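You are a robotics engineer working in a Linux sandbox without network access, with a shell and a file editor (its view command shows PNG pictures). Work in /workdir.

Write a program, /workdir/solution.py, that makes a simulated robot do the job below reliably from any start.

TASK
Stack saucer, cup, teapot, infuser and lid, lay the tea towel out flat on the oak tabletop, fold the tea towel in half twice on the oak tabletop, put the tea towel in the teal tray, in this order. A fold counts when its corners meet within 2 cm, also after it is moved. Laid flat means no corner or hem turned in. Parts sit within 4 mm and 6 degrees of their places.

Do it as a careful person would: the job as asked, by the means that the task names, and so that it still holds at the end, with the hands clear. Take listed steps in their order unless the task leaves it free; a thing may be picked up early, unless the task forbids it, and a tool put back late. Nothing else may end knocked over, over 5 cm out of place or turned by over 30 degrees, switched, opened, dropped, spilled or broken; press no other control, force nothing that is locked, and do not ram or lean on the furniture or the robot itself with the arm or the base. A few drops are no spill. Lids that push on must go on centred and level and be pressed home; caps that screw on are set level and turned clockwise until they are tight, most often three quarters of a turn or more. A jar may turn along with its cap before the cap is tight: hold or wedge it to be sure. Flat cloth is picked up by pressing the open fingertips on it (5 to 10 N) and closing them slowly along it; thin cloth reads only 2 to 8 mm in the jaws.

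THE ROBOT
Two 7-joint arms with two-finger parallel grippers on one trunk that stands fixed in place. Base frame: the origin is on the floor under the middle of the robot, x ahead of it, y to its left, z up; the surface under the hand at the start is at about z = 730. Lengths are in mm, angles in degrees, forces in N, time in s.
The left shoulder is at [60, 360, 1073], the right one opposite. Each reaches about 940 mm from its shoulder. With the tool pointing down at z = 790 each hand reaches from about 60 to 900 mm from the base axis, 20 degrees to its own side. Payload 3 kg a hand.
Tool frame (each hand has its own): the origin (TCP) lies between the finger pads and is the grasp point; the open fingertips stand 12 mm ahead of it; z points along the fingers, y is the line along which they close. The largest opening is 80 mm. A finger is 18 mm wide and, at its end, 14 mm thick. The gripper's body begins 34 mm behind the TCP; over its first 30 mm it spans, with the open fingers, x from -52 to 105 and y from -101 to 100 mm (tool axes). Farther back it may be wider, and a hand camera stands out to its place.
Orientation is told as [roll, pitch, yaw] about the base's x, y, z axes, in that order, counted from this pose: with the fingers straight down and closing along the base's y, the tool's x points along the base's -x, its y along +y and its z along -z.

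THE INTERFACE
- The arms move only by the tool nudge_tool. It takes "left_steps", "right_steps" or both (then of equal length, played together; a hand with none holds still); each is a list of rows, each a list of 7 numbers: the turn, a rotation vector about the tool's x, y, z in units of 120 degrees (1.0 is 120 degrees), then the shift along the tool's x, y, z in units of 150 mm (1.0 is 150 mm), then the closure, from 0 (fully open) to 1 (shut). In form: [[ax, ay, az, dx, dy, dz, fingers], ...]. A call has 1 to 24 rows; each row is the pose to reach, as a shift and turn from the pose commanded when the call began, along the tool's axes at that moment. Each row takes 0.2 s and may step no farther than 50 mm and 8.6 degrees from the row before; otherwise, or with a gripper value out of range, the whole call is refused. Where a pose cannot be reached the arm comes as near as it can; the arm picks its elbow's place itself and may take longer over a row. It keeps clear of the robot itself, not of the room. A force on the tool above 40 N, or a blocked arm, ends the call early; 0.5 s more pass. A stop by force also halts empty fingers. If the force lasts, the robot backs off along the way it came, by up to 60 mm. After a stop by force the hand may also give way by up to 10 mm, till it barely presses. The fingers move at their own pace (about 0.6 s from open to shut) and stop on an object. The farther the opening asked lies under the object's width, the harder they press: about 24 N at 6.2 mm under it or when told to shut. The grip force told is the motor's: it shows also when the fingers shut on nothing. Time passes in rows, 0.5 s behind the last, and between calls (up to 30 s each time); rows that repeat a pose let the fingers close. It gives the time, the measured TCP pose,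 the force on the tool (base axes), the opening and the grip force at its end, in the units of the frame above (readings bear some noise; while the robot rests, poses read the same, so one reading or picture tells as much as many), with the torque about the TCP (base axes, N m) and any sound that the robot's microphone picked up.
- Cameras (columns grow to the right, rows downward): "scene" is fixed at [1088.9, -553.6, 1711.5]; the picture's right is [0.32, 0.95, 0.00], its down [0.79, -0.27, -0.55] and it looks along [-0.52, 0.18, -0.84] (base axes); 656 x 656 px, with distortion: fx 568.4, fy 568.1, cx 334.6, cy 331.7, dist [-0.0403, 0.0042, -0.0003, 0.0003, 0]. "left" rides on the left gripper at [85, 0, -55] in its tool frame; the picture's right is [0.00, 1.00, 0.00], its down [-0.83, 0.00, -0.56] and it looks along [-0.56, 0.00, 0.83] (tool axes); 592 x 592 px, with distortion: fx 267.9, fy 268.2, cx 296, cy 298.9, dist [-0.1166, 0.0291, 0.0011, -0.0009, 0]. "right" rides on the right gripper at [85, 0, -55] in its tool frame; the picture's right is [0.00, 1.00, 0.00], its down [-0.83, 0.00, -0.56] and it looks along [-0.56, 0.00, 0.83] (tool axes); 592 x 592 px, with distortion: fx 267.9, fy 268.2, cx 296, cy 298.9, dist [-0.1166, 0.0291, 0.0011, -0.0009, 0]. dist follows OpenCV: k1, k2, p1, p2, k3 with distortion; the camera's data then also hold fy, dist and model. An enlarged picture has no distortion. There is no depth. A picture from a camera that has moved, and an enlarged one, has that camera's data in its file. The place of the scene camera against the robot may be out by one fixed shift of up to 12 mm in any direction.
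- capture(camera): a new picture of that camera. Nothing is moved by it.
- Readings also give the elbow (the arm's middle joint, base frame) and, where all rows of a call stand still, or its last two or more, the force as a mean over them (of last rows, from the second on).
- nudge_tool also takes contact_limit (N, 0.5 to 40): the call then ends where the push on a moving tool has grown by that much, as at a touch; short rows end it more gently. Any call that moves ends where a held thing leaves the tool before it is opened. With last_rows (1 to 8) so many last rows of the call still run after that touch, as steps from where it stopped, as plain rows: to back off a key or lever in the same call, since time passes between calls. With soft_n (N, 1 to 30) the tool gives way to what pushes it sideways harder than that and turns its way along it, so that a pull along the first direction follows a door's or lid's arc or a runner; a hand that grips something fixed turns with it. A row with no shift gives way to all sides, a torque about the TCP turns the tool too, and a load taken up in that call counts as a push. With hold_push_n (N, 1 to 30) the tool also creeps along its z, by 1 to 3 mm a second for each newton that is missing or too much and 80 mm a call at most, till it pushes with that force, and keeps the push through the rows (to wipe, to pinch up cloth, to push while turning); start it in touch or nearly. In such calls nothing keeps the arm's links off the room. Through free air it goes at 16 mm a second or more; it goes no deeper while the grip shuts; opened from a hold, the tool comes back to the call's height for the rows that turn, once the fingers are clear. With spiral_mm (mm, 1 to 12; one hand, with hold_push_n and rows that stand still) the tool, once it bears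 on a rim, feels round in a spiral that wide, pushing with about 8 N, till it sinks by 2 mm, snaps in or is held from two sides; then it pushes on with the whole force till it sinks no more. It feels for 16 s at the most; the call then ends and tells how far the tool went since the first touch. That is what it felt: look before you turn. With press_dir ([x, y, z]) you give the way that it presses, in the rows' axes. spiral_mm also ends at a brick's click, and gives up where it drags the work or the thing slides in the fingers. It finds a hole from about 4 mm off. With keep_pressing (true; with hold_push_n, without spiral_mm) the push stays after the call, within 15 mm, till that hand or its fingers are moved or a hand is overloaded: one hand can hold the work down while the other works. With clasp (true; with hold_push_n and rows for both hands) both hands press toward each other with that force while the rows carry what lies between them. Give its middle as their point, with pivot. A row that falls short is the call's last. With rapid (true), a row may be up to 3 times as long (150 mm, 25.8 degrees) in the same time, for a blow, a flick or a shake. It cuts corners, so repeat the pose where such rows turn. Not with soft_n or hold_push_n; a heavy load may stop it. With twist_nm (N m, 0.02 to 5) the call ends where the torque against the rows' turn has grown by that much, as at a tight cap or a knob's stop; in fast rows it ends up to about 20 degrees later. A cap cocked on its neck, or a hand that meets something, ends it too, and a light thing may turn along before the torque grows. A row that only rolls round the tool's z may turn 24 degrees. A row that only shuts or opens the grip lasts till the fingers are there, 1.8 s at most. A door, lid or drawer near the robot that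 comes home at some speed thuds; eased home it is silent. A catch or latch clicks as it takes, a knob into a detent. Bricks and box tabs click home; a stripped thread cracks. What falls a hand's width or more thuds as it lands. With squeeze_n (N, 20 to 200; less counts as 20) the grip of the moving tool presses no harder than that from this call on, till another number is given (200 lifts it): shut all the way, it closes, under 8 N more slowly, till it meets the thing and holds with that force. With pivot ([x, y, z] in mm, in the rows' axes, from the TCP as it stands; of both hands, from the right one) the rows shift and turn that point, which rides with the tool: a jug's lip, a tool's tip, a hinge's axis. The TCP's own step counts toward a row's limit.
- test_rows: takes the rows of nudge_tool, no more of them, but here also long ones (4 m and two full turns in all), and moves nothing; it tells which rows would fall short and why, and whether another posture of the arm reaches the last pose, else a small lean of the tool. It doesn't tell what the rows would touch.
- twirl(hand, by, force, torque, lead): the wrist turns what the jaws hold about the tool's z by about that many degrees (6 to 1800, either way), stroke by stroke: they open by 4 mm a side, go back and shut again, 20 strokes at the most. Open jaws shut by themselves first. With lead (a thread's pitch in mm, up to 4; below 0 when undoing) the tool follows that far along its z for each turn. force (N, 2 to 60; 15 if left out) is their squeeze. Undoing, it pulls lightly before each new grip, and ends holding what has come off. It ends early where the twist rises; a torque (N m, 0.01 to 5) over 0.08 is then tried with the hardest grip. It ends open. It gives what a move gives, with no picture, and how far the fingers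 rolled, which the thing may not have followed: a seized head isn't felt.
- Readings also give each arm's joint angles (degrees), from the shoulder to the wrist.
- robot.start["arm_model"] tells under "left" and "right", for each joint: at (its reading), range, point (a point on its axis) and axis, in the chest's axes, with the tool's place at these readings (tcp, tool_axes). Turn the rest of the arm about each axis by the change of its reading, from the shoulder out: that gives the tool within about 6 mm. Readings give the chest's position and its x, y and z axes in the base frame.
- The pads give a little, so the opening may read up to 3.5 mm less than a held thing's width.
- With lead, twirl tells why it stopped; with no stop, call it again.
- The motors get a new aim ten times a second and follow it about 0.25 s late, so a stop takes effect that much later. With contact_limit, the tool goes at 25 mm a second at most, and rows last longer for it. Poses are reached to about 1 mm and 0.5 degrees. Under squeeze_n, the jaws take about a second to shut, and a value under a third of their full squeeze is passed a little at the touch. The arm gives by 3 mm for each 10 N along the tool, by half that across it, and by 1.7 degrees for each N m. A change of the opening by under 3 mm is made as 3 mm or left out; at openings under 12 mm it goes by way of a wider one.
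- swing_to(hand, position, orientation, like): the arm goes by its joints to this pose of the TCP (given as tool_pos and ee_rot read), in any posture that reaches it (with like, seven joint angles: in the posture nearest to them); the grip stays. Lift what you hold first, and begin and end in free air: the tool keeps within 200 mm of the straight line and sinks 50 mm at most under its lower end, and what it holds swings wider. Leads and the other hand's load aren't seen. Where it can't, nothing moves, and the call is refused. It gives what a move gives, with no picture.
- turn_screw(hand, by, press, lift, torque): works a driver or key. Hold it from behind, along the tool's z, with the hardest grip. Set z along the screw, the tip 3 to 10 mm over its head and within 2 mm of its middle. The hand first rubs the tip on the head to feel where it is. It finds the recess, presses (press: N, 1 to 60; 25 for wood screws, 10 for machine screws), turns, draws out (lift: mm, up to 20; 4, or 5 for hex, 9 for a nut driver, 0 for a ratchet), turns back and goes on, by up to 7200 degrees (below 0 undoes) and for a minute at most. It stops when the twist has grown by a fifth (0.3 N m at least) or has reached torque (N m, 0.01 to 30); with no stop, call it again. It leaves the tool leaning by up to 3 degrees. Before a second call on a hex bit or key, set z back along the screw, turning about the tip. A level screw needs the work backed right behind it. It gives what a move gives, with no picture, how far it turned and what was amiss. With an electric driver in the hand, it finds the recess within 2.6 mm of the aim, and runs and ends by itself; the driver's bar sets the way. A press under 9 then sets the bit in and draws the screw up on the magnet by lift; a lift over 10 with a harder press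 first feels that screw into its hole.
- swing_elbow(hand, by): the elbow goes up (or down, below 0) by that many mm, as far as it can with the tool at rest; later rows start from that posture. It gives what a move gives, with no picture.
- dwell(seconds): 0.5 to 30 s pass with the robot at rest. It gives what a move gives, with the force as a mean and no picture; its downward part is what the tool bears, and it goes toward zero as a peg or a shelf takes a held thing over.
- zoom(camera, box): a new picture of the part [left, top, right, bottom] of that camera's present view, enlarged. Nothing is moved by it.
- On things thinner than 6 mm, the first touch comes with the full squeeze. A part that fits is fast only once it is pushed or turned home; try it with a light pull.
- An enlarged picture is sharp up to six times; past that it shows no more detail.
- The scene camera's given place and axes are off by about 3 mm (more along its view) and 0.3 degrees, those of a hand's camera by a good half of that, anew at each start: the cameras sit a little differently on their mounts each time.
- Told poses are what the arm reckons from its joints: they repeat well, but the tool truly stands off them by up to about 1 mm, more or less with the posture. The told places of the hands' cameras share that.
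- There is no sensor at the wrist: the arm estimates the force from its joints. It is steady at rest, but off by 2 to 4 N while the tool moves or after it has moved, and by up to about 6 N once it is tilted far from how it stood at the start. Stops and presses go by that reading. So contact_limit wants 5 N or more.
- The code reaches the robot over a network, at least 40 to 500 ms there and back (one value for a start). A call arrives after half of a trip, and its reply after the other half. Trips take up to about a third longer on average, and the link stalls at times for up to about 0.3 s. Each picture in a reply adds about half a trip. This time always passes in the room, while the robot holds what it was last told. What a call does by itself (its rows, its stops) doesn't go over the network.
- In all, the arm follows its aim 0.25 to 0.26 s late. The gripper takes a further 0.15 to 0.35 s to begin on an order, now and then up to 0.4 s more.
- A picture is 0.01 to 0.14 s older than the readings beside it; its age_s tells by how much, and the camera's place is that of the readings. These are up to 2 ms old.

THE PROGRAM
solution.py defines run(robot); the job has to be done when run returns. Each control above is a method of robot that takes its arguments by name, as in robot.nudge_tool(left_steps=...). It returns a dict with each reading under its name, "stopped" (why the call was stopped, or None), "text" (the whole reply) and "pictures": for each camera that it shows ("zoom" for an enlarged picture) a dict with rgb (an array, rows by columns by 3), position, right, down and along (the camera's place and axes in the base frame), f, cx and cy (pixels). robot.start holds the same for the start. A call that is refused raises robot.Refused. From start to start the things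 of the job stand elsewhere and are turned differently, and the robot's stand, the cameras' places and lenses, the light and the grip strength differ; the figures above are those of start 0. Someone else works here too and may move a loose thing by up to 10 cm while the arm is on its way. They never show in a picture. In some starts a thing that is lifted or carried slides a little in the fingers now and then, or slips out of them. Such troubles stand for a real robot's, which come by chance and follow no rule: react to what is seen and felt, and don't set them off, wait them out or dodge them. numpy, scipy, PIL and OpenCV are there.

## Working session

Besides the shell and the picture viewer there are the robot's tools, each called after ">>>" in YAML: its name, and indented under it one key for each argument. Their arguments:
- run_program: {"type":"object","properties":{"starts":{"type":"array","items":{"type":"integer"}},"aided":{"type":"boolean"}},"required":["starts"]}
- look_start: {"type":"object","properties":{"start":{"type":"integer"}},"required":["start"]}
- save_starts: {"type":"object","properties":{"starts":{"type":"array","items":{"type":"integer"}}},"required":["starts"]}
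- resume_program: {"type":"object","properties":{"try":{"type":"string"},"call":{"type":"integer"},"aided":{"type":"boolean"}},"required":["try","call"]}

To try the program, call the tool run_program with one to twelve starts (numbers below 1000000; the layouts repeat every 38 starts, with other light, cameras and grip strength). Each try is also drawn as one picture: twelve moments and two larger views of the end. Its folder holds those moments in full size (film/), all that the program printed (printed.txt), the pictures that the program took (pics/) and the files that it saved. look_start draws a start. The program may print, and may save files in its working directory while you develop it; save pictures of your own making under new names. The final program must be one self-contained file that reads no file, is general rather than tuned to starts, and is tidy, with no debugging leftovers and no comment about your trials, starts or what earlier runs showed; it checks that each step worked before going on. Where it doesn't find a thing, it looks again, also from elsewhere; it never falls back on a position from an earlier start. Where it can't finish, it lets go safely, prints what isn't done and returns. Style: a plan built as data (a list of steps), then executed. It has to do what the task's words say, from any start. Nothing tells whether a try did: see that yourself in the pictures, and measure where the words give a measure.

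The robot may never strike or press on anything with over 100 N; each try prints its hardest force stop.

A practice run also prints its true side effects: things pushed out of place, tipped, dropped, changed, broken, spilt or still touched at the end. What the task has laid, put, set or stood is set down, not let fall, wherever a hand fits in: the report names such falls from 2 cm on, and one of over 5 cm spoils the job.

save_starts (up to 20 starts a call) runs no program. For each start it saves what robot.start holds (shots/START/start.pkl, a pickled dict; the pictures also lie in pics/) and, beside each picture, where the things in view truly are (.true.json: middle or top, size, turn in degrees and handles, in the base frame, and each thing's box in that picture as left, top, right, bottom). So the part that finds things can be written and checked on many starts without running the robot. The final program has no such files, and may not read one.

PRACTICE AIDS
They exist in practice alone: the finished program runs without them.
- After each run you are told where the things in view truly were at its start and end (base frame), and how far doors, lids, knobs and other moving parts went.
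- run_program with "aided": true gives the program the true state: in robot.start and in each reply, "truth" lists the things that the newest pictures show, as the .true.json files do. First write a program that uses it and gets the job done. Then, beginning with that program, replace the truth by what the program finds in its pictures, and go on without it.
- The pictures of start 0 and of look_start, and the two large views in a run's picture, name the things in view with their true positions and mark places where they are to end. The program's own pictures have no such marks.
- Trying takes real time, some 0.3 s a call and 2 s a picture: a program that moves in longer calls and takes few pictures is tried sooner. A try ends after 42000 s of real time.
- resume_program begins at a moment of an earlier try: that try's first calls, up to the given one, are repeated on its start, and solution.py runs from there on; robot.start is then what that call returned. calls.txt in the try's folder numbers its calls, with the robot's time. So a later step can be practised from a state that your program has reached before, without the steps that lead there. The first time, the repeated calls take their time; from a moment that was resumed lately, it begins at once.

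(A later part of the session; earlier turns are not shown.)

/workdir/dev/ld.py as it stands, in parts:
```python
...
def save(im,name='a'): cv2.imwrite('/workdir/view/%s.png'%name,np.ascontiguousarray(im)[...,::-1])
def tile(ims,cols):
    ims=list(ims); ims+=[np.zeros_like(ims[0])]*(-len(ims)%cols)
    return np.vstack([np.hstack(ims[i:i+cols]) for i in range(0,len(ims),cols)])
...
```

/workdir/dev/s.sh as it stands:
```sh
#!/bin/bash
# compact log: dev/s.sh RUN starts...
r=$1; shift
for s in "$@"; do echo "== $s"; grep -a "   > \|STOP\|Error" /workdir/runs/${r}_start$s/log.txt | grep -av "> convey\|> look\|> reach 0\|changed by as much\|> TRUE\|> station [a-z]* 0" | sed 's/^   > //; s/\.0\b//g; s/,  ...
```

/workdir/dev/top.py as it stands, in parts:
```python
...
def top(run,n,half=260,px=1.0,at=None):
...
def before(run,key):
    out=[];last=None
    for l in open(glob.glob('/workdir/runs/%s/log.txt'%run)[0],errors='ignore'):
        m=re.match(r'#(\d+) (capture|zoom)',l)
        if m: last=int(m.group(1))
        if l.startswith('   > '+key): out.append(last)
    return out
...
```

```bash
cd /workdir; dev/s.sh 042 3 0 4 32
```

```text
== 3
STATE 0 8.30
flat [22.5,5.9,0] -15.24 [171.5,183.6] [0.9,32.2,31.3,16.4] 24.94 T0.29
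pinch (6.10) T0.29
lowest [577.8,-74.9,1203.2] LOW3[549,-130,1185] next+35 True length 339.12
lowest [547.4,-134.5,1183.4] LOW3[549,-131,1185] next+35 True length 357.97
air 0.00 1.80 l:c1@25 r:c3@19 sides[106,313,93,263] 
level l:c1@25 r:c3@20 sides[113,305,274,312]
choose hand the towel over 5.27 293.84 ((l [-100,65,630] -90) (r [-100,-185,630] 90))
lowest [550.1,-33.3,1127.5] LOW1[550,-33,1125] next+109 True length 455.43
air 0.00 1.80 l:c1@20 r:c3@19 sides[168,199,272,341] 
level l:c1@18 r:c3@20 sides[252,379,270,372]
crown cost 11.41 (left right)
choose hang the towel by its  11.41 17.00 ((l [120,205,105] -90) (r [120,-245,105] 90))
stretch 475.02 T0.3
crown l:c1@18 r:c3@20 sides[263,373,262,359]
tips [-45,-125,0] (([162,66] 80) ([-10,13] 95) ([-27,-127] 96)) T0.46
pinch (2.90) T0.45
choose spread the towel 27.23 15.99 ((l [-342,84,28] -86) (r [-342,-150,28] 49))
stretch 251.17 T0.1
edge l:c2@28 r:c3@19 sides[209,332,269,365]
laid outline(83% sure 1.00) T0.84
STATE 1 167.20
flat [-84.8,-23.9,0] 1.61 [399.9,274] [1.1,2.9,3.4,3.8] 3.87 T1
flat [-83.9,-21.1,0] 1.67 [399.2,274.2] [1.6,3.9,3.7,3.4] 3.08 T1
pinch (2.50 2.90) T0.87
choose lay the fold down 29.21 44.44 ((l [-260,-45,22] 1) (r [94,-36,22] -178))
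fold1 -1.00 [-85.1,7.3,0] 1.18 [401.1,133.9] ([136.5] [128.6]) T0.49
pinch (3.60) T0.41
fold2 [-108.5,10.1,0] -0.51 [210.4,140.3] T0.27
pinch (8.60) T0.25
tray -6.33 T0.26
END 302.20
== 0
STATE 0 7.60
flat [11.1,-9.6,0] 38.74 [226.8,119.3] [27.9,15.2,36.6,12.1] 25.88 T0.26
pinch (2.90) T0.26
lowest [581.7,-347.7,1140.2] LOW1[580,-345,1142] next+81 True length 442.61
air 0.00 1.90 l:c1@18 r:c3@33 sides[138,223,199,324] 
level l:c1@17 r:c3@31 sides[242,390,207,314]
crown cost 9.93 (left)
choose hang the towel by its  10.03 27.47 ((l [20,145,105] -90) (r [20,-305,105] 90))
stretch 437.21 T0.22
crown l:c1@18 r:c3@30 sides[242,379,209,310]
tips [-145,25,0] (([-107,-139] 94) ([76,-232] 54) ([108,205] 46) ([-118,40] 94)) T0.43
#41 STOP stopped in row 10 (right hand): the force on the tool passed its limit at 49 N (the readings are from after the stop); the commanded pose is 
#42 STOP stopped in row 4 (right hand): the force on the tool passed its limit at 51 N (the readings are from after the stop); the commanded pose is n
pinch (2.50) T0.43
choose spread the towel 32.64 8.58 
choose spread the towel 36.69 11.90 ((l [-342,114,28] 14) (r [-342,-120,28] 82))
choose spread the towel 37.32 9.59 ((l [-342,129,28] 14) (r [-342,-105,28] 52))
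choose spread the towel 37.46 2.94 
choose spread the towel 41.69 11.90 ((l [-342,99,28] 14) (r [-342,-135,28] 82))
choose spread the towel 42.88 11.90 ((l [-342,114,28] 14) (r [-342,-120,28] 112))
choose spread the towel 44.33 11.90 ((l [-342,99,28] 14) (r [-342,-135,28] 112))
choose spread the towel 46.47 12.46 ((l [-330,84,28] 14) (r [-330,-150,28] 112))
choose spread the towel 50.00 2.26 
choose spread the towel 53.51 2.26 
choose spread the towel 58.64 23.69 ((l [-330,69,28] -75) (r [-330,-165,28] 22))
choose spread the towel 63.87 23.69 ((l [-317,69,28] -75) (r [-317,-165,28] 82))
choose spread the towel 70.28 3.38 
choose spread the towel 80.95 23.69 ((l [-355,69,28] -75) (r [-355,-165,28] 142))
FAILED no way was found to spread the towel 90.00
choose hand the towel over 39.78 58.63 ((l [-102,217,630] -25) (r [-17,-17,630] 102))
lowest [536,-323.1,1062.5] LOW3[539,-325,1058] next+72 True length 427.64
air 0.00 2.10 l:c1@17 r:c3@24 sides[193,354,85,237] 
level l:c1@17 r:c3@25 sides[257,386,267,300]
crown cost 9.93 (left right)
choose hang the towel by its  10.03 27.47 ((l [20,145,105] -89) (r [20,-305,105] 90))
stretch 472.90 T0.26
crown l:c1@17 r:c3@24 sides[252,383,263,377]
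tips [-145,25,0] (([-122,59] 97) ([-97,-108] 95) ([47,-165] 126) ([100,-160] 92) ([60,61] 67) ([106,228] 38)) T0.41
#85 STOP stopped in row 7 (right hand): the force on the tool passed its limit at 50 N (the readings are from after the stop); the commanded pose is n
pinch (2.50) T0.4
choose spread the towel 31.72 7.81 
choose spread the towel 34.69 11.01 ((l [-342,129,28] 16) (r [-342,-105,28] 57))
choose spread the towel 36.07 11.82 ((l [-342,114,28] 16) (r [-342,-120,28] 87))
choose spread the towel 37.66 1.89 
choose spread the towel 39.97 11.82 ((l [-330,99,28] 16) (r [-330,-135,28] 87))
choose spread the towel 42.03 11.82 ((l [-342,114,28] 16) (r [-342,-120,28] 117))
choose spread the towel 43.35 14.23 ((l [-330,84,28] 16) (r [-330,-150,28] 87))
choose spread the towel 44.97 4.27 
choose spread the towel 49.49 1.29 
choose spread the towel 52.72 23.82 ((l [-330,69,28] 16) (r [-330,-165,28] 117))
choose spread the towel 57.94 6.41 
choose spread the towel 63.32 2.67 
choose spread the towel 70.84 2.26 
choose spread the towel 80.52 18.45 ((l [-367,84,28] -103) (r [-367,-150,28] 117))
FAILED no way was found to spread the towel 158.00
choose hand the towel over 39.80 52.31 ((l [-102,217,630] -23) (r [-17,-17,630] 107))
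lowest [471.4,-444.9,1037.5] LOW3[459,-352,1033] next+97 False length 471.47
air 0.00 0.00 l:c1@17 r:c3@97 sides[244,364,120,229] 
FAILED the hanging corner was not gripped 192.20
== 4
STATE 0 8.20
flat [-6.8,13.9,0] -36.14 [109.8,209.9] [10.6,49.1,24.6,16.7] 38.54 T0.21
pinch (8.80) T0.22
lowest [604.3,-260.7,1143.1] LOW1[604,-253,1144] next+72 True length 435.99
air 0.00 2.00 l:c1@27 r:c3@11 sides[155,295,179,355] 
level l:c1@24 r:c3@12 sides[259,385,169,328]
crown cost 12.82 (left)
choose hang the towel by its  15.01 26.54 ((l [1,137,105] -74) (r [118,-297,105] 105))
stretch 424.27 T0.19
crown l:c1@23 r:c3@13 sides[256,382,163,333]
tips [-126.6,-21.3,0] (([17,-189] 125) ([76,-270] 88) ([60,194] 52) ([-92,-24] 93)) T0.37
pinch (2.40) T0.36
choose spread the towel 33.89 12.43 ((l [-355,131,28] 8) (r [-355,-103,28] 77))
stretch 234.96 T0.09
edge l:c1@22 r:c0@30 sides[247,376,252,321]
laid outline(78% sure 1.00) T0.85
STATE 1 125.80
flat [-83.4,25.4,0] -5.15 [397.7,272.4] [8.3,5,26.5,0.9] 18.27 T0.98
flat [-82,25.9,0] -5.10 [397.7,271.7] [8.4,3.3,26.9,0.9] 18.39 T0.98
== 32
STATE 0 7.00
flat [-25.8,12.4,0] -0.12 [159.3,203.6] [3.5,40.1,34.9,9.8] 39.35 T0.3
pinch (3.40) T0.29
lowest [457.6,-172.3,1220.5] LOW3[456,-175,1218] next+42 True length 364.16
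air 0.00 1.90 l:c3@25 r:c1@25 sides[186,334,133,216] 
level l:c3@24 r:c1@25 sides[187,331,251,324]
choose hand the towel over 4.32 250.26 ((l [-60,225,630] -90) (r [-60,-25,630] 90))
lowest [503.4,-323.2,1099.7] LOW1[502,-319,1102] next+101 True length 438.65
air 0.00 1.90 l:c3@24 r:c1@11 sides[131,233,236,334] 
level l:c3@23 r:c1@11 sides[274,367,263,377]
crown cost 7.99 (left right)
choose hang the towel by its  9.09 46.14 ((l [60,125,105] -89) (r [60,-325,105] 90))
stretch 473.30 T0.26
crown l:c3@23 r:c1@11 sides[269,382,263,372]
tips [-105,5,0] (([-78,-144] 96) ([74,-265] 91) ([112,-232] 132) ([146,205] 51) ([-96,31] 92)) T0.48
pinch (2.80) T0.48
choose spread the towel 52.94 3.18 
choose spread the towel 53.72 12.30 ((l [-305,54,28] -72) (r [-305,-180,28] 83))
choose spread the towel 56.84 3.50 
choose spread the towel 57.96 0.11 
choose spread the towel 58.45 3.18 
choose spread the towel 59.06 -7.84 
choose spread the towel 62.04 3.50 
choose spread the towel 64.88 3.05 
choose spread the towel 69.32 -0.50 
choose spread the towel 70.79 6.40 
choose spread the towel 76.35 10.35 ((l [-305,39,28] -42) (r [-305,-195,28] 113))
choose spread the towel 82.60 -11.24 
choose spread the towel 90.24 5.65 
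choose spread the towel 103.61 7.17 
FAILED no way was found to spread the towel 110.30
choose hand the towel over 39.49 60.65 ((l [-20,225,630] -42) (r [-20,-25,630] 83))
lowest [493.4,-193.6,1101.9] LOW1[491,-195,1104] next+85 True length 433.36
air 0.00 1.60 l:c3@22 r:c1@38 sides[137,236,224,369] 
level l:c3@21 r:c1@38 sides[74,242,243,326]
crown cost 7.99 (left right)
choose hang the towel by its  9.09 46.14 ((l [60,125,105] -89) (r [60,-325,105] 90))
stretch 474.32 T0.28
crown l:c3@22 r:c1@37 sides[158,268,254,345]
tips [-105,5,0] (([-12,-163] 126) ([123,-234] 99) ([164,-148] 134) ([90,42] 56) ([149,194] 61) ([28,121] 51) ([-30,-43] 125)) T0.4
FAILED the towel's next corner did not show 164.80
lowest [390.5,-236.8,1069] LOW1[425,-298,1077] next+100 True length 469.09
air 0.00 0.00 l:c3@23 r:c1@65 sides[123,221,251,355] 
FAILED the hanging corner was not gripped 193.20
```

```bash
cd /workdir; dev/s.sh 042 1 26 7 2 | grep -v "^choose.* $\|^level\|^crown cost\|choose hand the\|choose hang the"
```

```text
== 1
STATE 0 6.20
flat [-17.6,-5,0] 2.02 [164.8,185.4] [9.7,55.1,22.2,11] 46.22 T0.27
pinch (4.50) T0.28
lowest [633.2,-130.5,1188] LOW3[632,-130,1188] next+45 True length 350.87
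lowest [631.7,-133.7,1188.9] LOW3[632,-129,1188] next+45 True length 350.39
air 0.00 1.80 l:c1@20 r:c3@21 sides[153,275,90,185] 
lowest [517.6,-97.9,1132.7] LOW1[516,-96,1131] next+103 True length 447.61
air 0.00 1.80 l:c1@17 r:c3@22 sides[128,219,255,354] 
stretch 473.93 T0.27
crown l:c1@18 r:c3@22 sides[257,385,256,386]
tips [-86.6,-101.3,0] (([-76,-60] 94) ([33,-116] 111) ([47,-122] 139) ([95,-250] 92) ([106,-123] 129) ([103,146] 57) ([23,90] 69) ([10,93] 53)) T0.39
pinch (2.70) T0.38
choose spread the towel 19.56 23.87 ((l [-330,60,28] -71) (r [-330,-174,28] 93))
stretch 248.21 T0.08
edge l:c1@17 r:c0@29 sides[263,357,265,330]
laid outline(81% sure 1.00) T0.85
STATE 1 163.10
flat [-82.6,-38.5,0] -1.25 [394.2,270.6] [5.1,1.8,2.7,4.8] 4.05 T1
flat [-81.5,-38,0] -1.14 [393.7,270.6] [4.2,2.3,1.8,4.2] 3.16 T1
pinch (3.00 3.00) T0.85
choose lay the fold down 133.65 40.76 ((l [-256,-54,22] -1) (r [92,-61,22] 178))
fold1 -1.00 [-91.1,-0.7,0] -3.55 [394.6,130.3] ([130.6] [127.1]) T0.48
pinch (4.50) T0.41
fold2 [-113.7,-1.3,0] 1.45 [193.1,136.4] T0.24
pinch (6.60) T0.22
tray -13.84 T0.26
END 301.50
== 26
STATE 0 6.80
flat [-71.1,-23.8,0] 23.45 [211.9,125.9] [32.6,18,73.7,10] 56.63 T0.23
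pinch (4.60) T0.22
station left 1 4.92 [-80,-20,345]
lowest [465.6,-151.4,1195.1] LOW3[447,-134,1207] next+53 False length 347.31
lowest [445.8,-133.8,1207.6] LOW3[446,-135,1207] next+53 True length 330.01
air 0.00 1.70 l:c1@44 r:c3@28 sides[63,245,116,267] 
lowest [448.8,-89.8,1129.1] LOW1[450,-88,1129] next+107 True length 451.46
air 0.00 2.00 l:c1@20 r:c3@27 sides[129,189,268,331] 
stretch 473.90 T0.24
crown l:c1@20 r:c3@23 sides[262,383,259,369]
tips [-25,-145,0] (([119,-265] 125) ([205,-200] 91) ([193,-26] 63) ([182,-13] 61) ([128,31] 64) ([28,4] 96)) T0.38
FAILED the towel's next corner did not show 109.80
lowest [450.7,-88.2,1119.3] LOW1[457,-101,1115] next+107 True length 461.27
air 0.00 2.00 l:c1@23 r:c3@27 sides[140,226,270,352] 
stretch 473.60 T0.24
crown l:c1@24 r:c3@23 sides[271,381,264,367]
tips [-25,-145,0] (([103,-273] 117) ([201,-199] 84) ([208,-191] 79) ([217,-71] 112) ([172,-5] 112) ([25,-23] 95)) T0.36
FAILED the towel's next corner did not show 157.00
lowest [522.8,-86.4,1134.5] LOW1[545,-117,1131] next+106 True length 449.06
air -12.00 1.70 l:c1@31 r:c3@26 sides[146,169,265,322] 
stretch 471.91 T0.29
crown l:c1@27 r:c3@27 sides[231,377,267,353]
tips [-25,-145,0] (([177,-236] 135) ([171,-184] 90) ([178,-177] 88) ([189,-129] 136) ([190,-118] 43) ([228,12] 119) ([201,44] 114) ([39,-14] 96) ([-29
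pinch (2.90) T0.43
choose spread the towel 69.15 16.32 ((l [-280,42,28] -60) (r [-280,-192,28] -14))
stretch 258.12 T0.11
edge l:c2@35 r:c3@27 sides[262,309,266,361]
laid outline(89% sure 1.00) T0.89
STATE 3 273.40
flat [-81.6,-43.5,0] 4.72 [398.5,274.4] [4.7,4.8,2.7,2.4] 3.79 T1
flat [-81.4,-42.4,0] 4.78 [398.1,274.8] [4.5,4.7,2,2.3] 3.56 T1
reach 2 1.11 ((l [95.1,-28.2] 4.30 0.08) (r [-258,-54.8] -175.70 0.08))
#166 STOP stopped in row 4 (right hand): the force on the tool passed its limit at 78 N (the readings are from after the stop); the commanded pose is 
#167 STOP stopped in row 1 (right hand): the force on the tool passed its limit at 69 N (the readings are from after the stop); the commanded pose is 
pinch (0.00 2.60) T0.96
== 7
STATE 0 8.50
flat [-98.4,-6.1,0] 34.62 [174.1,136.7] [23.1,31.2,25.2,17.1] 59.24 T0.25
pinch (5.60) T0.24
lowest [630.5,30.9,1205.5] LOW3[628,34,1204] next+53 True length 381.57
air 0.00 2.00 l:c3@22 r:c1@30 sides[142,320,137,290] 
lowest [497,-93.9,1093.9] LOW1[496,-94,1094] next+87 True length 445.51
air 0.00 2.00 l:c3@23 r:c1@20 sides[137,260,222,357] 
stretch 368.44 T0.25
crown l:c3@22 r:c1@20 sides[248,377,250,379]
tips [-45,-145,0] (([-241,-418] 84) ([-37,-418] 110) ([16,-162] 81) ([-70,-137] 108) ([-147,-94] 13) ([-183,-140] 93)) T0.22
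pinch (4.60) T0.3
choose spread the towel 29.97 24.15 ((l [-330,50,28] -169) (r [-330,-184,28] 52))
stretch 305.24 T0.28
FAILED the hands did not have a short edge of the towel 104.50
lowest [660.7,-100.2,1111.8] LOW3[656,-99,1110] next+107 True length 467.66
air 0.00 1.30 l:c3@23 r:c1@22 sides[265,372,155,226] 
stretch 475.32 T0.23
crown l:c3@21 r:c1@22 sides[268,374,267,374]
tips [-45,-145,0] (([-32,-139] 94) ([203,-52] 125) ([191,-11] 130) ([181,100] 117) ([107,127] 89) ([19,25] 97)) T0.48
pinch (2.30) T0.47
choose spread the towel 24.37 23.71 ((l [-330,65,28] -81) (r [-330,-169,28] 50))
stretch 267.11 T0.07
edge l:c0@25 r:c1@21 sides[272,389,270,337]
laid outline(86% sure 1.00) T0.87
STATE 2 206.00
flat [-82.9,-28.2,0] 2.45 [398,272.9] [1.1,4.8,5.4,1.7] 3.94 T1
flat [-81.2,-27.4,0] 2.39 [397.8,272.4] [1.1,6.8,7.3,1.7] 5.30 T1
pinch (2.60 2.60) T0.83
choose lay the fold down 24.74 42.00 ((l [93,29,22] 2) (r [-259,14,22] -177))
fold1 1.00 [-83.5,-32.8,0] 2.33 [404.3,138.9] ([138] [136.3]) T0.51
pinch (3.60) T0.45
fold2 [-103.1,-31.9,0] 4.81 [209.8,148.6] T0.27
pinch (3.30) T0.24
tray -4.98 T0.26
END 343.30
== 2
STATE 0 7.00
flat [-36.9,41.9,0] -28.46 [115.3,203.8] [13.6,28.4,24.5,18.1] 30.38 T0.24
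pinch (4.20) T0.23
lowest [605.7,-23.7,1189] LOW3[605,-24,1190] next+68 True length 343.53
lowest [605.4,-21.6,1186.7] LOW3[606,-24,1190] next+67 True length 345.84
air 0.00 1.90 l:c1@40 r:c3@17 sides[105,290,128,299] 
lowest [582.3,69.2,1123.9] LOW1[592,-14,1124] next+110 False length 463.44
air 0.00 0.00 l:c1@85 r:c3@17 sides[161,217,272,351] 
FAILED the hanging corner was not gripped 99.90
lowest [680.2,7.8,1092.5] LOW1[664,9,1112] next+100 False length 487.00
air 0.00 0.00 l:c1@25 r:c3@18 sides[127,239,249,391] 
FAILED the hanging corner was not gripped 120.50
lowest [650.8,21.4,1113.5] LOW1[634,-2,1137] next+114 False length 464.96
air 0.00 0.00 l:c1@34 r:c3@18 sides[144,178,252,328] 
FAILED the hanging corner was not gripped 144.00
lowest [636.4,-9.3,1121.8] LOW1[638,-11,1120] next+103 True length 454.43
air 0.00 1.90 l:c1@16 r:c3@17 sides[134,196,260,366] 
stretch 474.48 T0.26
crown l:c1@14 r:c3@18 sides[266,382,264,386]
tips [-145,5,0] (([81,0] 136) ([78,57] 35) ([93,80] 139) ([87,174] 85) ([16,130] 77) ([-120,10] 97)) T0.44
pinch (2.90) T0.43
choose spread the towel 30.76 16.22 ((l [-367,99,28] -20) (r [-367,-135,28] 81))
stretch 259.93 T0.11
edge l:c1@15 r:c0@27 sides[268,355,268,332]
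laid outline(76% sure 1.00) T0.83
STATE 4 251.80
flat [-83,-20.8,0] 0.30 [400.2,274.4] [5,1,3.1,3.8] 3.27 T1
flat [-83.7,-20.8,0] 0.32 [399.1,274.4] [4.3,0.9,2.5,3.5] 3.03 T1
pinch (2.50 2.50) T0.88
choose lay the fold down 0.00 37.00 ((l [93,49,22] -179) (r [-261,48,22] 0))
fold1 1.00 [-84.8,-2.5,0] 0.45 [399.4,140.2] ([139.5] [140.7]) T0.52
pinch (3.70) T0.42
fold2 [-110.5,9.9,0] 3.10 [195.2,164.6] T0.29
pinch (3.50) T0.26
tray -1.56 T0.28
END 382.40
```

```bash
cd /workdir; dev/s.sh 042 10 9 12 19 | grep -v "^choose.* $\|^level\|^crown cost\|choose hand the\|choose hang the"
```

```text
== 10
STATE 0 7.90
flat [21.6,-5.9,0] 25.97 [197,129.2] [26.9,15,74.7,3.8] 61.11 T0.21
pinch (5.50) T0.2
lowest [625.8,61.8,1169.4] LOW3[624,60,1168] next+47 True length 365.57
air 0.00 2.00 l:c1@40 r:c3@20 sides[79,314,101,312] 
lowest [568.7,139.7,1143] LOW1[570,137,1141] next+99 True length 434.25
air 0.00 2.00 l:c1@18 r:c3@21 sides[106,187,248,342] 
stretch 465.99 T0.29
crown l:c1@18 r:c3@21 sides[260,372,250,388]
tips [-145,25,0] (([-85,52] 93) ([-18,-82] 126) ([76,1] 2) ([66,-13] 136) ([109,216] 69)) T0.35
FAILED the towel's next corner did not show 87.70
lowest [570.4,-9.3,1109.3] LOW3[570,-20,1107] next+102 True length 425.83
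air 0.00 1.80 l:c1@18 r:c3@32 sides[256,321,122,228] 
stretch 475.67 T0.27
crown l:c1@17 r:c3@32 sides[262,380,264,370]
tips [-145,25,0] (([-36,-127] 95) ([108,224] 59) ([47,192] 130) ([-95,20] 93)) T0.37
pinch (2.90) T0.36
choose spread the towel 31.66 12.56 ((l [-354,95,28] -90) (r [-354,-139,28] 77))
stretch 239.36 T0.1
edge l:c1@17 r:c0@28 sides[263,343,252,326]
FAILED the way of the left hand was barred 160.60
FAILED no place was found to hang the towel 160.60
FAILED no place was found to hang the towel 160.60
FAILED no place was found to hang the towel 160.60
FAILED no place was found to hang the towel 160.60
FAILED no place was found to hang the towel 160.60
FAILED no place was found to hang the towel 160.60
== 9
STATE 0 8.70
flat [-10.4,11.2,0] -24.39 [153.1,187.9] [7.2,58.7,31.8,10.8] 53.30 T0.24
pinch (7.00) T0.25
lowest [629.3,-97.9,1181.3] LOW3[633,-91,1181] next+76 True length 352.76
air 0.00 1.90 l:c1@50 r:c3@21 sides[95,260,138,219] 
lowest [584.1,48.2,1133.4] LOW1[595,24,1139] next+79 False length 452.26
air 0.00 0.00 l:c1@30 r:c3@21 sides[110,311,189,369] 
FAILED the hanging corner was not gripped 78.40
lowest [596.6,-61.5,1125.3] LOW1[596,-65,1123] next+89 True length 453.80
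air 0.00 1.90 l:c1@22 r:c3@22 sides[139,268,238,389] 
stretch 473.48 T0.26
crown l:c1@22 r:c3@21 sides[271,376,249,387]
tips [-152.2,4.1,0] (([-90,-174] 96) ([116,103] 54) ([75,107] 30) ([-125,-5] 92)) T0.37
pinch (3.00) T0.36
choose spread the towel 30.17 23.80 ((l [-380,95,28] -83) (r [-379,-139,28] 85))
stretch 255.85 T0.1
edge l:c1@23 r:c0@28 sides[275,327,258,332]
laid outline(57% sure 1.00) T0.66
STATE 2 180.60
flat [-85.1,-36.7,0] 9.83 [396,236.5] [5,0.6,3.7,42.5] 29.87 T0.87
pinch (2.60) T0.83
lowest [676,39.9,1160.7] LOW3[676,39,1159] next+79 True length 422.55
air 0.00 1.90 l:c3@18 r:c1@36 sides[172,301,101,219] 
stretch 472.30 T0.28
crown l:c3@17 r:c1@36 sides[213,368,238,382]
tips [-152.2,4.1,0] (([147,121] 50) ([-111,66] 96) ([-144,-168] 100)) T0.43
pinch (3.00) T0.41
choose spread the towel 29.90 22.35 ((l [-380,95,28] -34) (r [-379,-139,28] 78))
stretch 245.51 T0.09
edge l:c3@16 r:c2@22 sides[247,329,260,377]
laid outline(72% sure 1.00) T0.8
STATE 3 300.40
flat [-83.9,-21.8,0] -1.82 [399.1,273.7] [4,3.7,46,8] 32.20 T0.99
flat [-83.6,-21.3,0] -1.68 [399,274] [3.5,3.6,45.9,8.1] 32.20 T0.99
pinch (3.30 3.00) T0.84
choose lay the fold down 0.29 21.00 ((l [92,-80,22] -178) (r [-263,-88,22] 1))
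fold1 -1.00 [-88.8,-20.8,0] 6.50 [401.7,139.4] ([139.8] [147.2]) T0.52
pinch (3.00) T0.44
fold2 [-115.3,-24.1,0] 8.16 [202.5,137.9] T0.25
pinch (3.70) T0.22
tray 3.95 T0.26
END 419.50
== 12
STATE 0 5.80
flat [-87.6,14.4,0] -18.43 [147.4,137.9] [5,6.8,19.4,14.7] 50.02 T0.24
pinch (5.40) T0.24
lowest [621.6,-88.7,1156.8] LOW3[622,-83,1158] next+67 True length 388.52
air 0.00 1.90 l:c1@34 r:c3@20 sides[111,282,91,300] 
lowest [670.4,97.2,1108.9] LOW1[628,118,1131] next+104 False length 471.31
air 0.00 0.00 l:c1@46 r:c3@19 sides[130,224,259,338] 
FAILED the hanging corner was not gripped 73.50
lowest [662.9,79.6,1113.2] LOW1[677,59,1116] next+93 False length 464.90
air 0.00 1.80 l:c1@29 r:c3@21 sides[102,229,255,385] 
stretch 473.16 T0.27
crown l:c1@28 r:c3@21 sides[225,387,268,380]
tips [-155.4,-88.4,0] (([162,-39] 128) ([122,18] 100) ([82,-24] 60) ([-37,27] 96) ([-151,-95] 92)) T0.46
reach 2 24.49 ((l [-118.5,-98.3] -94.78 0.08))
pinch (2.60) T0.46
choose spread the towel 32.27 16.21 ((l [-380,97,28] -107) (r [-379,-137,28] 47))
stretch 252.55 T0.09
edge l:c2@27 r:c3@20 sides[229,329,266,343]
laid outline(61% sure 1.00) T0.72
STATE 2 172.00
flat [-79.5,-54.4,0] 14.22 [398.3,276.6] [26.3,11,1.3,10.1] 18.88 T0.98
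flat [-80,-53.7,0] 14.14 [397.8,276.3] [28.5,12.4,2.3,10.6] 21.93 T0.98
pinch (2.40 3.00) T0.88
choose lay the fold down 0.32 42.00 ((l [76,47,22] 12) (r [-268,-30,22] 12))
fold1 1.00 [-80.1,-48.3,0] 12.48 [398.7,140.6] ([137.4] [140.5]) T0.51
pinch (3.40) T0.42
fold2 [-85.2,-60.9,0] 4.67 [198,136.3] T0.24
pinch (3.50) T0.22
tray 1.54 T0.26
END 308.00
== 19
STATE 0 5.40
flat [32.6,7.8,0] 3.21 [164.8,139.8] [1.8,33.5,22.1,2.3] 23.29 T0.23
pinch (6.40) T0.23
lowest [509.8,-146.3,1145.1] LOW3[509,-149,1146] next+69 True length 393.83
air 0.00 2.00 l:c1@25 r:c3@28 sides[173,300,94,198] 
lowest [529.5,-45.6,1136.5] LOW1[533,-45,1136] next+87 True length 444.21
air 0.00 1.60 l:c1@28 r:c3@32 sides[139,227,249,376] 
stretch 475.63 T0.26
crown l:c1@25 r:c3@29 sides[265,376,236,389]
tips [-45,-125,0] (([50,-172] 126) ([71,-183] 51) ([192,-153] 110) ([163,72] 58) ([134,1] 51) ([136,66] 102) ([-36,30] 96)) T0.51
FAILED the towel's next corner did not show 94.50
lowest [534.7,-78.5,1120.6] LOW1[530,-58,1120] next+83 True length 456.46
air 0.00 0.00 l:c1@27 r:c3@33 sides[120,257,233,391] 
FAILED the hanging corner was not gripped 118.80
lowest [573.4,-66.7,1142.6] LOW1[574,-61,1142] next+93 True length 437.65
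air 0.00 2.00 l:c1@16 r:c3@33 sides[120,223,255,372] 
stretch 474.62 T0.26
crown l:c1@16 r:c3@30 sides[248,382,233,375]
tips [-45,-125,0] (([-6,-163] 94) ([139,-194] 84) ([151,-190] 71) ([147,54] 105) ([123,48] 103) ([-9,19] 93)) T0.43
pinch (0.00) T0.45
tips [-45,-125,0] (([-12,-174] 93) ([159,-177] 127) ([154,71] 118) ([-26,6] 93)) T0.44
pinch (0.00) T0.45
FAILED the towel's next corner was not gripped 187.40
lowest [553.7,-27.8,1137.8] LOW1[556,-25,1138] next+82 True length 446.39
air 0.00 1.60 l:c1@34 r:c3@33 sides[152,221,245,378] 
#137 STOP stopped in row 5 (left hand): the held thing left the tool; the commanded pose is now the measured one
stretch 444.53 T0.24
crown l:c1@364 r:c3@28 sides[130,369,256,326]
FAILED the towel slipped out of the fingers 231.60
```

```bash
cd /workdir; for s in 3 1 7 2 12 9; do echo == $s; grep -a "   > " runs/042_start$s/log.txt | sed -n '/^   > fold1/,$p' | grep -a "fold\|tray\|pinch\|reach" | sed 's/^   > //; s/\.0\b//g; s/, /,/g' | cut -c1-170; done
```

```text
== 3
fold1 -1.00 [-85.1,7.3,0] 1.18 [401.1,133.9] ([136.5] [128.6]) TRUE[[106,28,1],[110,73,1],[-282,73,1],[-281,38,1]] 0.49
reach 0 0.40 ((l [-85.1,7.3] -88.82 0.08))
pinch (3.60) TRUE[[80,33,1],[75,75,1],[-251,72,1],[-255,33,1]] 0.41
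fold2 [-108.5,10.1,0] -0.51 [210.4,140.3] TRUE[[3,64,1],[-16,78,1],[-34,81,1],[-1,53,1]] 0.27
reach 0 1127.62 ((r [-195.7,10.9] 89.49 0.08))
pinch (8.60) TRUE[[-14,61,1],[-44,77,1],[-48,80,1],[-16,52,1]] 0.25
tray -6.33 TRUE[[46,-249,5],[26,-252,11],[16,-233,5],[36,-245,5]] 0.26
== 1
fold1 -1.00 [-91.1,-0.7,0] -3.55 [394.6,130.3] ([130.6] [127.1]) TRUE[[-290,21,1],[-283,76,1],[103,48,4],[93,-4,1]] 0.48
reach 0 0.48 ((r [-91.1,-0.7] 86.45 0.08))
pinch (4.50) TRUE[[-261,23,1],[-251,81,1],[69,59,3],[61,3,1]] 0.41
fold2 [-113.7,-1.3,0] 1.45 [193.1,136.4] TRUE[[-44,39,12],[-42,64,3],[-20,64,9],[-34,53,10]] 0.24
reach 0 1128.32 ((r [-192.3,-3.3] -268.55 0.08))
pinch (6.60) TRUE[[-71,37,4],[-63,62,1],[-44,58,3],[-59,50,1]] 0.22
tray -13.84 TRUE[[32,-267,5],[17,-254,7],[36,-234,7],[27,-277,6]] 0.26
== 7
fold1 1.00 [-83.5,-32.8,0] 2.33 [404.3,138.9] ([138] [136.3]) TRUE[[-282,-90,3],[-265,-110,1],[121,-82,1],[105,-102,2]] 0.51
reach 0 0.42 ((l [-83.5,-32.8] -87.67 0.08))
pinch (3.60) TRUE[[-258,-83,3],[-229,-109,1],[97,-81,1],[87,-101,2]] 0.45
fold2 [-103.1,-31.9,0] 4.81 [209.8,148.6] TRUE[[-30,-78,1],[-52,-107,1],[8,-82,2],[5,-82,1]] 0.27
reach 0 1127.70 ((r [-189.7,-39.2] -265.19 0.08))
pinch (3.30) TRUE[[-55,-79,1],[-77,-110,1],[-20,-84,3],[-20,-85,1]] 0.24
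tray -4.98 TRUE[[18,-357,5],[0,-369,5],[55,-365,6],[50,-363,5]] 0.26
== 2
fold1 1.00 [-84.8,-2.5,0] 0.45 [399.4,140.2] ([139.5] [140.7]) TRUE[[-281,-71,4],[-283,-69,1],[114,-69,1],[115,-70,4]] 0.52
reach 0 0.62 ((l [-84.8,-2.5] -89.55 0.08))
pinch (3.70) TRUE[[-242,-72,4],[-254,-66,1],[82,-66,1],[82,-68,4]] 0.42
fold2 [-110.5,9.9,0] 3.10 [195.2,164.6] TRUE[[-32,-52,1],[8,21,1],[-13,-66,1],[-11,-68,3]] 0.29
reach 0 1129.42 ((r [-190,5.6] -86.90 0.08))
pinch (3.50) TRUE[[-50,-53,1],[-12,19,1],[-37,-66,1],[-37,-68,5]] 0.26
tray -1.56 TRUE[[8,-376,5],[26,-329,24],[13,-362,6],[15,-364,11]] 0.28
== 12
fold1 1.00 [-80.1,-48.3,0] 12.48 [398.7,140.6] ([137.4] [140.5]) TRUE[[126,-66,9],[121,-59,5],[-260,-148,1],[-259,-153,6]] 0.51
reach 0 0.85 ((l [-80.1,-48.3] -77.52 0.08))
pinch (3.40) TRUE[[93,-76,9],[91,-68,6],[-242,-140,1],[-231,-146,8]] 0.42
fold2 [-85.2,-60.9,0] 4.67 [198,136.3] TRUE[[6,-116,4],[8,-97,7],[28,-78,1],[-17,-102,1]] 0.24
reach 0 1136.33 ((r [-165.9,-67.4] -265.33 0.08))
pinch (3.50) TRUE[[-18,-117,3],[-13,-96,7],[7,-78,1],[-37,-102,1]] 0.22
tray 1.54 TRUE[[-4,-368,24],[-15,-350,23],[17,-354,5],[-8,-354,5]] 0.26
== 9
fold1 -1.00 [-88.8,-20.8,0] 6.50 [401.7,139.4] ([139.8] [147.2]) TRUE[[103,41,3],[85,71,12],[-293,25,1],[-284,30,2]] 0.52
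reach 0 0.57 ((r [-88.8,-20.8] -83.50 0.08))
pinch (3.00) TRUE[[65,44,4],[60,67,10],[-280,18,1],[-257,30,2]] 0.44
fold2 [-115.3,-24.1,0] 8.16 [202.5,137.9] TRUE[[-30,40,21],[-37,55,20],[-39,45,1],[-43,47,2]] 0.25
reach 0 1133.51 ((r [-197.7,-35.9] -261.84 0.08))
pinch (3.70) TRUE[[-71,59,7],[-54,58,13],[-47,47,1],[-62,51,1]] 0.22
tray 3.95 TRUE[[-8,-215,13],[21,-274,32],[-19,-292,5],[-13,-269,5]] 0.26
```

```bash
cd /workdir; cat dev/ld.py | head -40; python - <<'EOF'
import sys; sys.argv=['x']
src=open('/workdir/dev/top.py').read().split("if __name__")[0]; exec(src)
ims=[]
for s in (3,1,7,2):
    run='042_start%d'%s
    ims.append(top(run,before(run,'fold1')[0],230,1.15))
    ims.append(top(run,before(run,'fold2')[0],160,0.8,at=(-105,0)))
    ims.append(top(run,before(run,'tray')[0],160,0.8,at=(-70,-298)))
save(tile(ims,3))
EOF
```

```text
import sys, pickle, glob, json, os
_src=''.join(open('/workdir/dev/%s.py'%m).read() for m in ('core','sight','tea','job','stack','cloth','towel') if os.path.exists('/workdir/dev/%s.py'%m))
def note(*a): pass
exec(compile(_src,'lib','exec'))
def load(f):
    d=pickle.load(open(f,'rb')); pic=dict(d['pic'], rgb=cv2.imread(f[:-3]+'png')[...,::-1].copy())
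    v=View(pic, d['reading'].get(d['camera']+'_width'))
    if d.get('cast') is not None: v.tones-=d['cast']
    return v, d
def shot(run, n): return load(glob.glob('/workdir/runs/%s/shots/%03d.pkl'%(run,n))[0])
def sample(view, P):
    v,seen=view.sample(view.rgb,P); return (v*np.where(seen,1,0.4)[...,None]).astype(np.uint8)
def start(n):
    s=pickle.load(open('/workdir/shots/%d/start.pkl'%n,'rb')); T={}
    for c in ('scene','left','right'):
        d=json.load(open('/workdir/shots/%d/pics/000_%s.true.json'%(n,c)))
        for t in (d if isinstance(d,list) else d['things']): T[t['name']]=t
    return s,T
def save(im,name='a'): cv2.imwrite('/workdir/view/%s.png'%name,np.ascontiguousarray(im)[...,::-1])
def tile(ims,cols):
    ims=list(ims); ims+=[np.zeros_like(ims[0])]*(-len(ims)%cols)
    return np.vstack([np.hstack(ims[i:i+cols]) for i in range(0,len(ims),cols)])
def r1(v): return np.round(np.asarray(v, float), 1).tolist()
def overlay(v,part,pl,size=300):
    c=v.project(pl.at(part.height*0.6)); half=v.focal[0]/norm(pl.at(part.height*0.6)-v.origin)*(part.radius*1.25+12); k=size/2/half
    im=cv2.warpAffine(v.rgb,np.array([[k,0,size/2-k*c[0]],[0,k,size/2-k*c[1]]]),(size,size),flags=cv2.INTER_CUBIC)
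    S=spokes(pl.axis,48)
    for r,h,w,wt,lo,hi in part.rims:
        P=pl.at(h)+S*r; s=v.origin-P; e=np.degrees(np.arctan2(s@pl.axis,(s*S).sum(-1)))
        for p in (v.project(P)[(e>lo)&(e<hi)]-c)*k+size/2: cv2.circle(im,(int(p[0]*8),int(p[1]*8)),6,(255,0,0),-1,cv2.LINE_AA,3)
    return im
NAMES=dict(saucer='blue-rimmed saucer',cup='wide teacup',teapot='little teapot',infuser='tea infuser',lid='teapot lid')
def true_placing(T,part):
    t=T[NAMES[part.name]]; c=np.array(t['centre'],float)
    if part is CUP: c-=14*bearing(t['yaw'])
    return Placing(c-UP*part.height/2,UP,t['yaw'])
```

View /workdir/view/a.png

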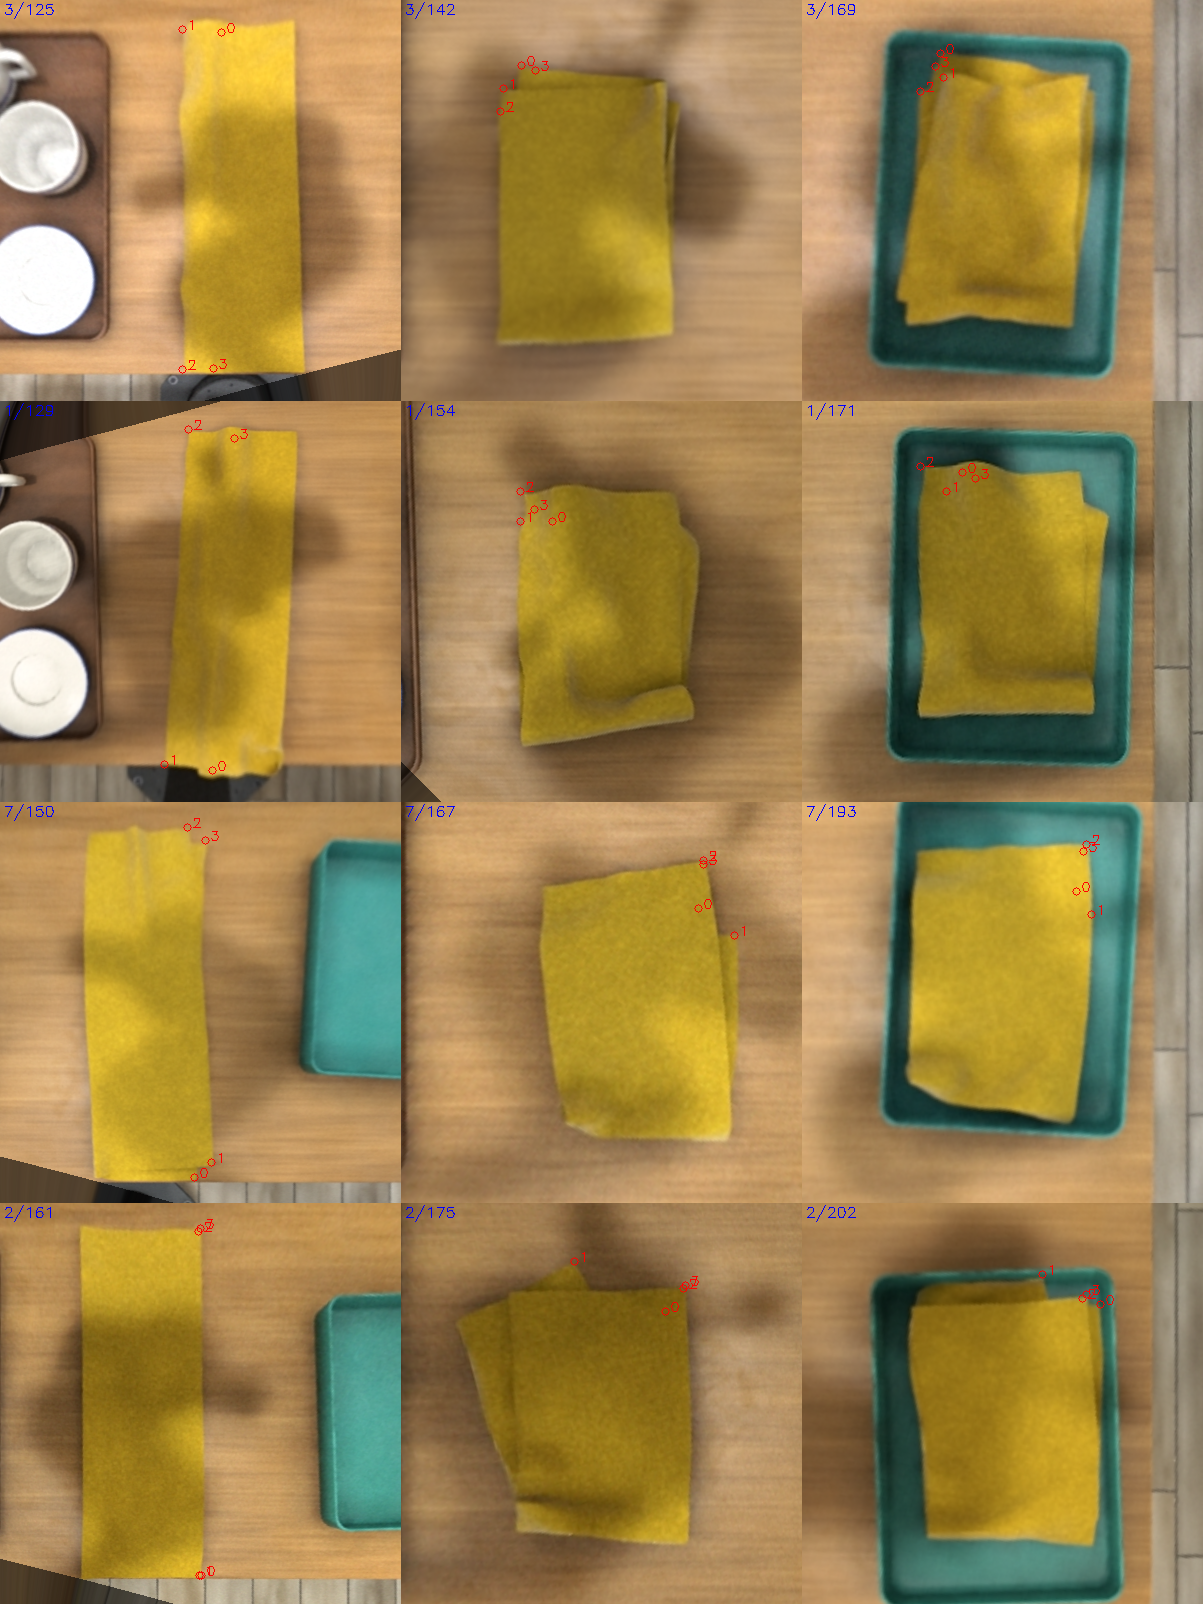

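```bash
cd /workdir; for s in 3 1 7 2 26 12 4; do echo -n "$s: "; grep -a -B3 "   > flat" runs/042_start$s/log.txt | grep -a "^#" | tail -1 | cut -c1-40; done; head -3 runs/042_start3/calls.txt; grep -n "capture" runs/042_start3/calls.txt | sed -n 12,22p; grep -a "capture" runs/042_start3/log.txt | sed -n 12,22p | cut -c1-30 | tr '\n' ' '; echo; grep -a -B2 -A1 "STOP" runs/042_start0/log.txt | cut -c1-220 | head -12;  grep -a -B3 "STOP" runs/042_start26/log.txt | cut -c1-260 | head -8; grep -a -B4 "barred" runs/042_start10/log.txt | cut -c1-330
```

```text
3: #106 capture right real=2 
1: #101 capture right real=2 
7: #131 capture right real=2 
2: #144 capture left real=3 
26: #160 capture right real=4 
12: #110 capture left real=2 
4: #83 capture right real=2 
1 1.4 s nudge_tool
2 2.6 s nudge_tool
3 3.0 s test_rows
54:54 81.0 s capture
66:66 103.5 s capture
82:82 140.4 s capture
101:101 167.3 s capture
104:104 170.1 s capture
106:106 173.2 s capture
123:123 210.2 s capture
125:125 213.4 s capture
140:140 247.6 s capture
142:142 250.8 s capture
145:145 254.0 s capture
#54 capture left real=7  #66 capture left real=3  #82 capture right real=3  #101 capture right real=2  #104 capture right real=2  #106 capture right real=2  #123 capture right real=2  #125 capture right real=3  #140 capture left real=2  #142 capture left real=2  #145 capture left real=2  
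#28 nudge_tool L[10] [342.4, -302.3, 1020.3] [0.1, 0.0, -89.9] F[-0.4, 0.3, -0.5] w1.9/24 R[10] [341.9, -655.5, 1016.5] [0.3, 0.0, 90.2] F[-0.4, -1.5, -1.4] w2.9/3 t=56.8 real=54 
   > convey TRUE[[-219,13,81],[-219,110,303],[-238,-193,60],[-232,-238,262]] 0.23
#29 nudge_tool L[6] [342.0, -260.1, 1020.4] [0.2, -0.1, -89.9] F[-0.8, -3.1, -0.4] w1.9/23 R[6] [341.4, -697.3, 1016.9] [0.3, -0.1, 90.2] F[-2.2, 3.5, -1.2] w2.9/3 t=59.6 real=47 STOP stopped in row 5 (right hand): the f
   > stretch 437.21 TRUE[[-243,-6,122],[-220,153,303],[-193,-165,97],[-235,-280,267]] 0.22
--
#39 nudge_tool R[17] [467.8, -378.4, 804.2] [-0.3, -9.8, 37.9] F[-0.6, -0.6, 0.4] w44.1/0 t=79.2 real=95 
#40 nudge_tool R[3] [468.6, -378.3, 748.3] [-0.2, -9.8, 37.8] F[-0.9, -0.3, 0.9] w44.1/0 t=80.6 real=27 
#41 nudge_tool R[10] [468.1, -379.9, 745.5] [0.0, -9.7, 38.0] F[-1.75, 0.54, 8.49] w2.5/10 t=87.1 real=134 STOP stopped in row 10 (right hand): the force on the tool passed its limit at 49 N (the readings are from after 
#42 nudge_tool R[4] [467.9, -380.3, 745.3] [0.0, -9.7, 38.0] F[-2.85, 0.67, 9.63] w2.5/10 t=88.9 real=20 STOP stopped in row 4 (right hand): the force on the tool passed its limit at 51 N (the readings are from after the
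#43 nudge_tool R[1] [468.1, -380.0, 753.1] [0.0, -9.8, 38.0] F[0.2, 0.9, -0.2] w2.5/10 t=90.0 real=10  stops so far: 2, the hardest at 51 N
--
#83 nudge_tool R[17] [465.4, -356.1, 804.5] [-0.3, -10.1, 41.1] F[-0.9, -0.7, -0.4] w44.1/0 t=150.8 real=35  stops so far: 2, the hardest at 51 N
   > choose hang the towel by its  10.60 40.57 ((l [140.0, 185.0, 105.0] -90) (r [140.0, -265.0, 105.0] 90))
#111 nudge_tool L[9] [409.5, 88.7, 1017.3] [0.2, 0.3, -90.0] F[-0.2, -1.0, 2.5] w1.7/42 R[9] [410.7, -267.0, 1019.7] [0.2, -0.2, 89.9] F[0.1, -0.2, -1.3] w1.7/42 t=189.2 real=14 
   > convey TRUE[[-122,73,84],[-113,166,279],[-125,-130,26],[-114,-236,281]] 0.26
#112 nudge_tool L[6] [409.3, 146.5, 1017.7] [0.2, -0.2, -89.9] F[0.3, -4.4, 2.3] w1.7/42 R[6] [411.1, -325.4, 1020.7] [0.1, 0.0, 90.0] F[2.3, 5.6, -1.6] w1.7/42 t=192.9 real=23 STOP stopped in row 6 (right hand): the force on the tool changed by as much as was
--
   > choose spread the towel 69.15 16.32 ((l [-280.0, 42.0, 28.0] -60) (r [-280.0, -192.0, 28.0] -14))
#128 nudge_tool L[20] [636.5, -27.5, 1151.7] [-10.4, -16.7, -58.5] F[0.8, -2.6, 1.9] w2.9/10 R[20] [635.7, -225.0, 1155.3] [19.5, 4.7, -13.4] F[1.3, 1.8, -3.1] w1.7/42 t=229.3 real=53 
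   > convey TRUE[[206,-152,67],[188,62,92],[106,33,397],[100,-163,421]] 0.14
   > convey TRUE[[-365,-141,-2],[-356,113,36],[-109,78,3],[-10,-157,3]] 0.73
#92 nudge_tool L[1] [323.2, -34.5, 759.5] [-0.1, -19.5, -45.5] F[-0.4, -2.55, 0.73] w49.7/0 t=157.6 real=13 
#93 nudge_tool L[3] [323.2, -34.9, 849.1] [-0.2, -19.3, -45.5] F[-0.5, -2.3, -0.2] w49.7/0 t=158.8 real=9 
#95 nudge_tool L[10] [473.5, -30.4, 949.8] [-4.2, -1.1, -32.8] F[1.1, -3.2, -0.9] w79.7/0 t=160.6 real=12  left hand out of reach, approached as far as the arm can: row 5 (row 5: the arm would meet the other arm; short by 50.0 mm and 6.0 degrees)
   > FAILED the way of the left hand was barred 160.60
```

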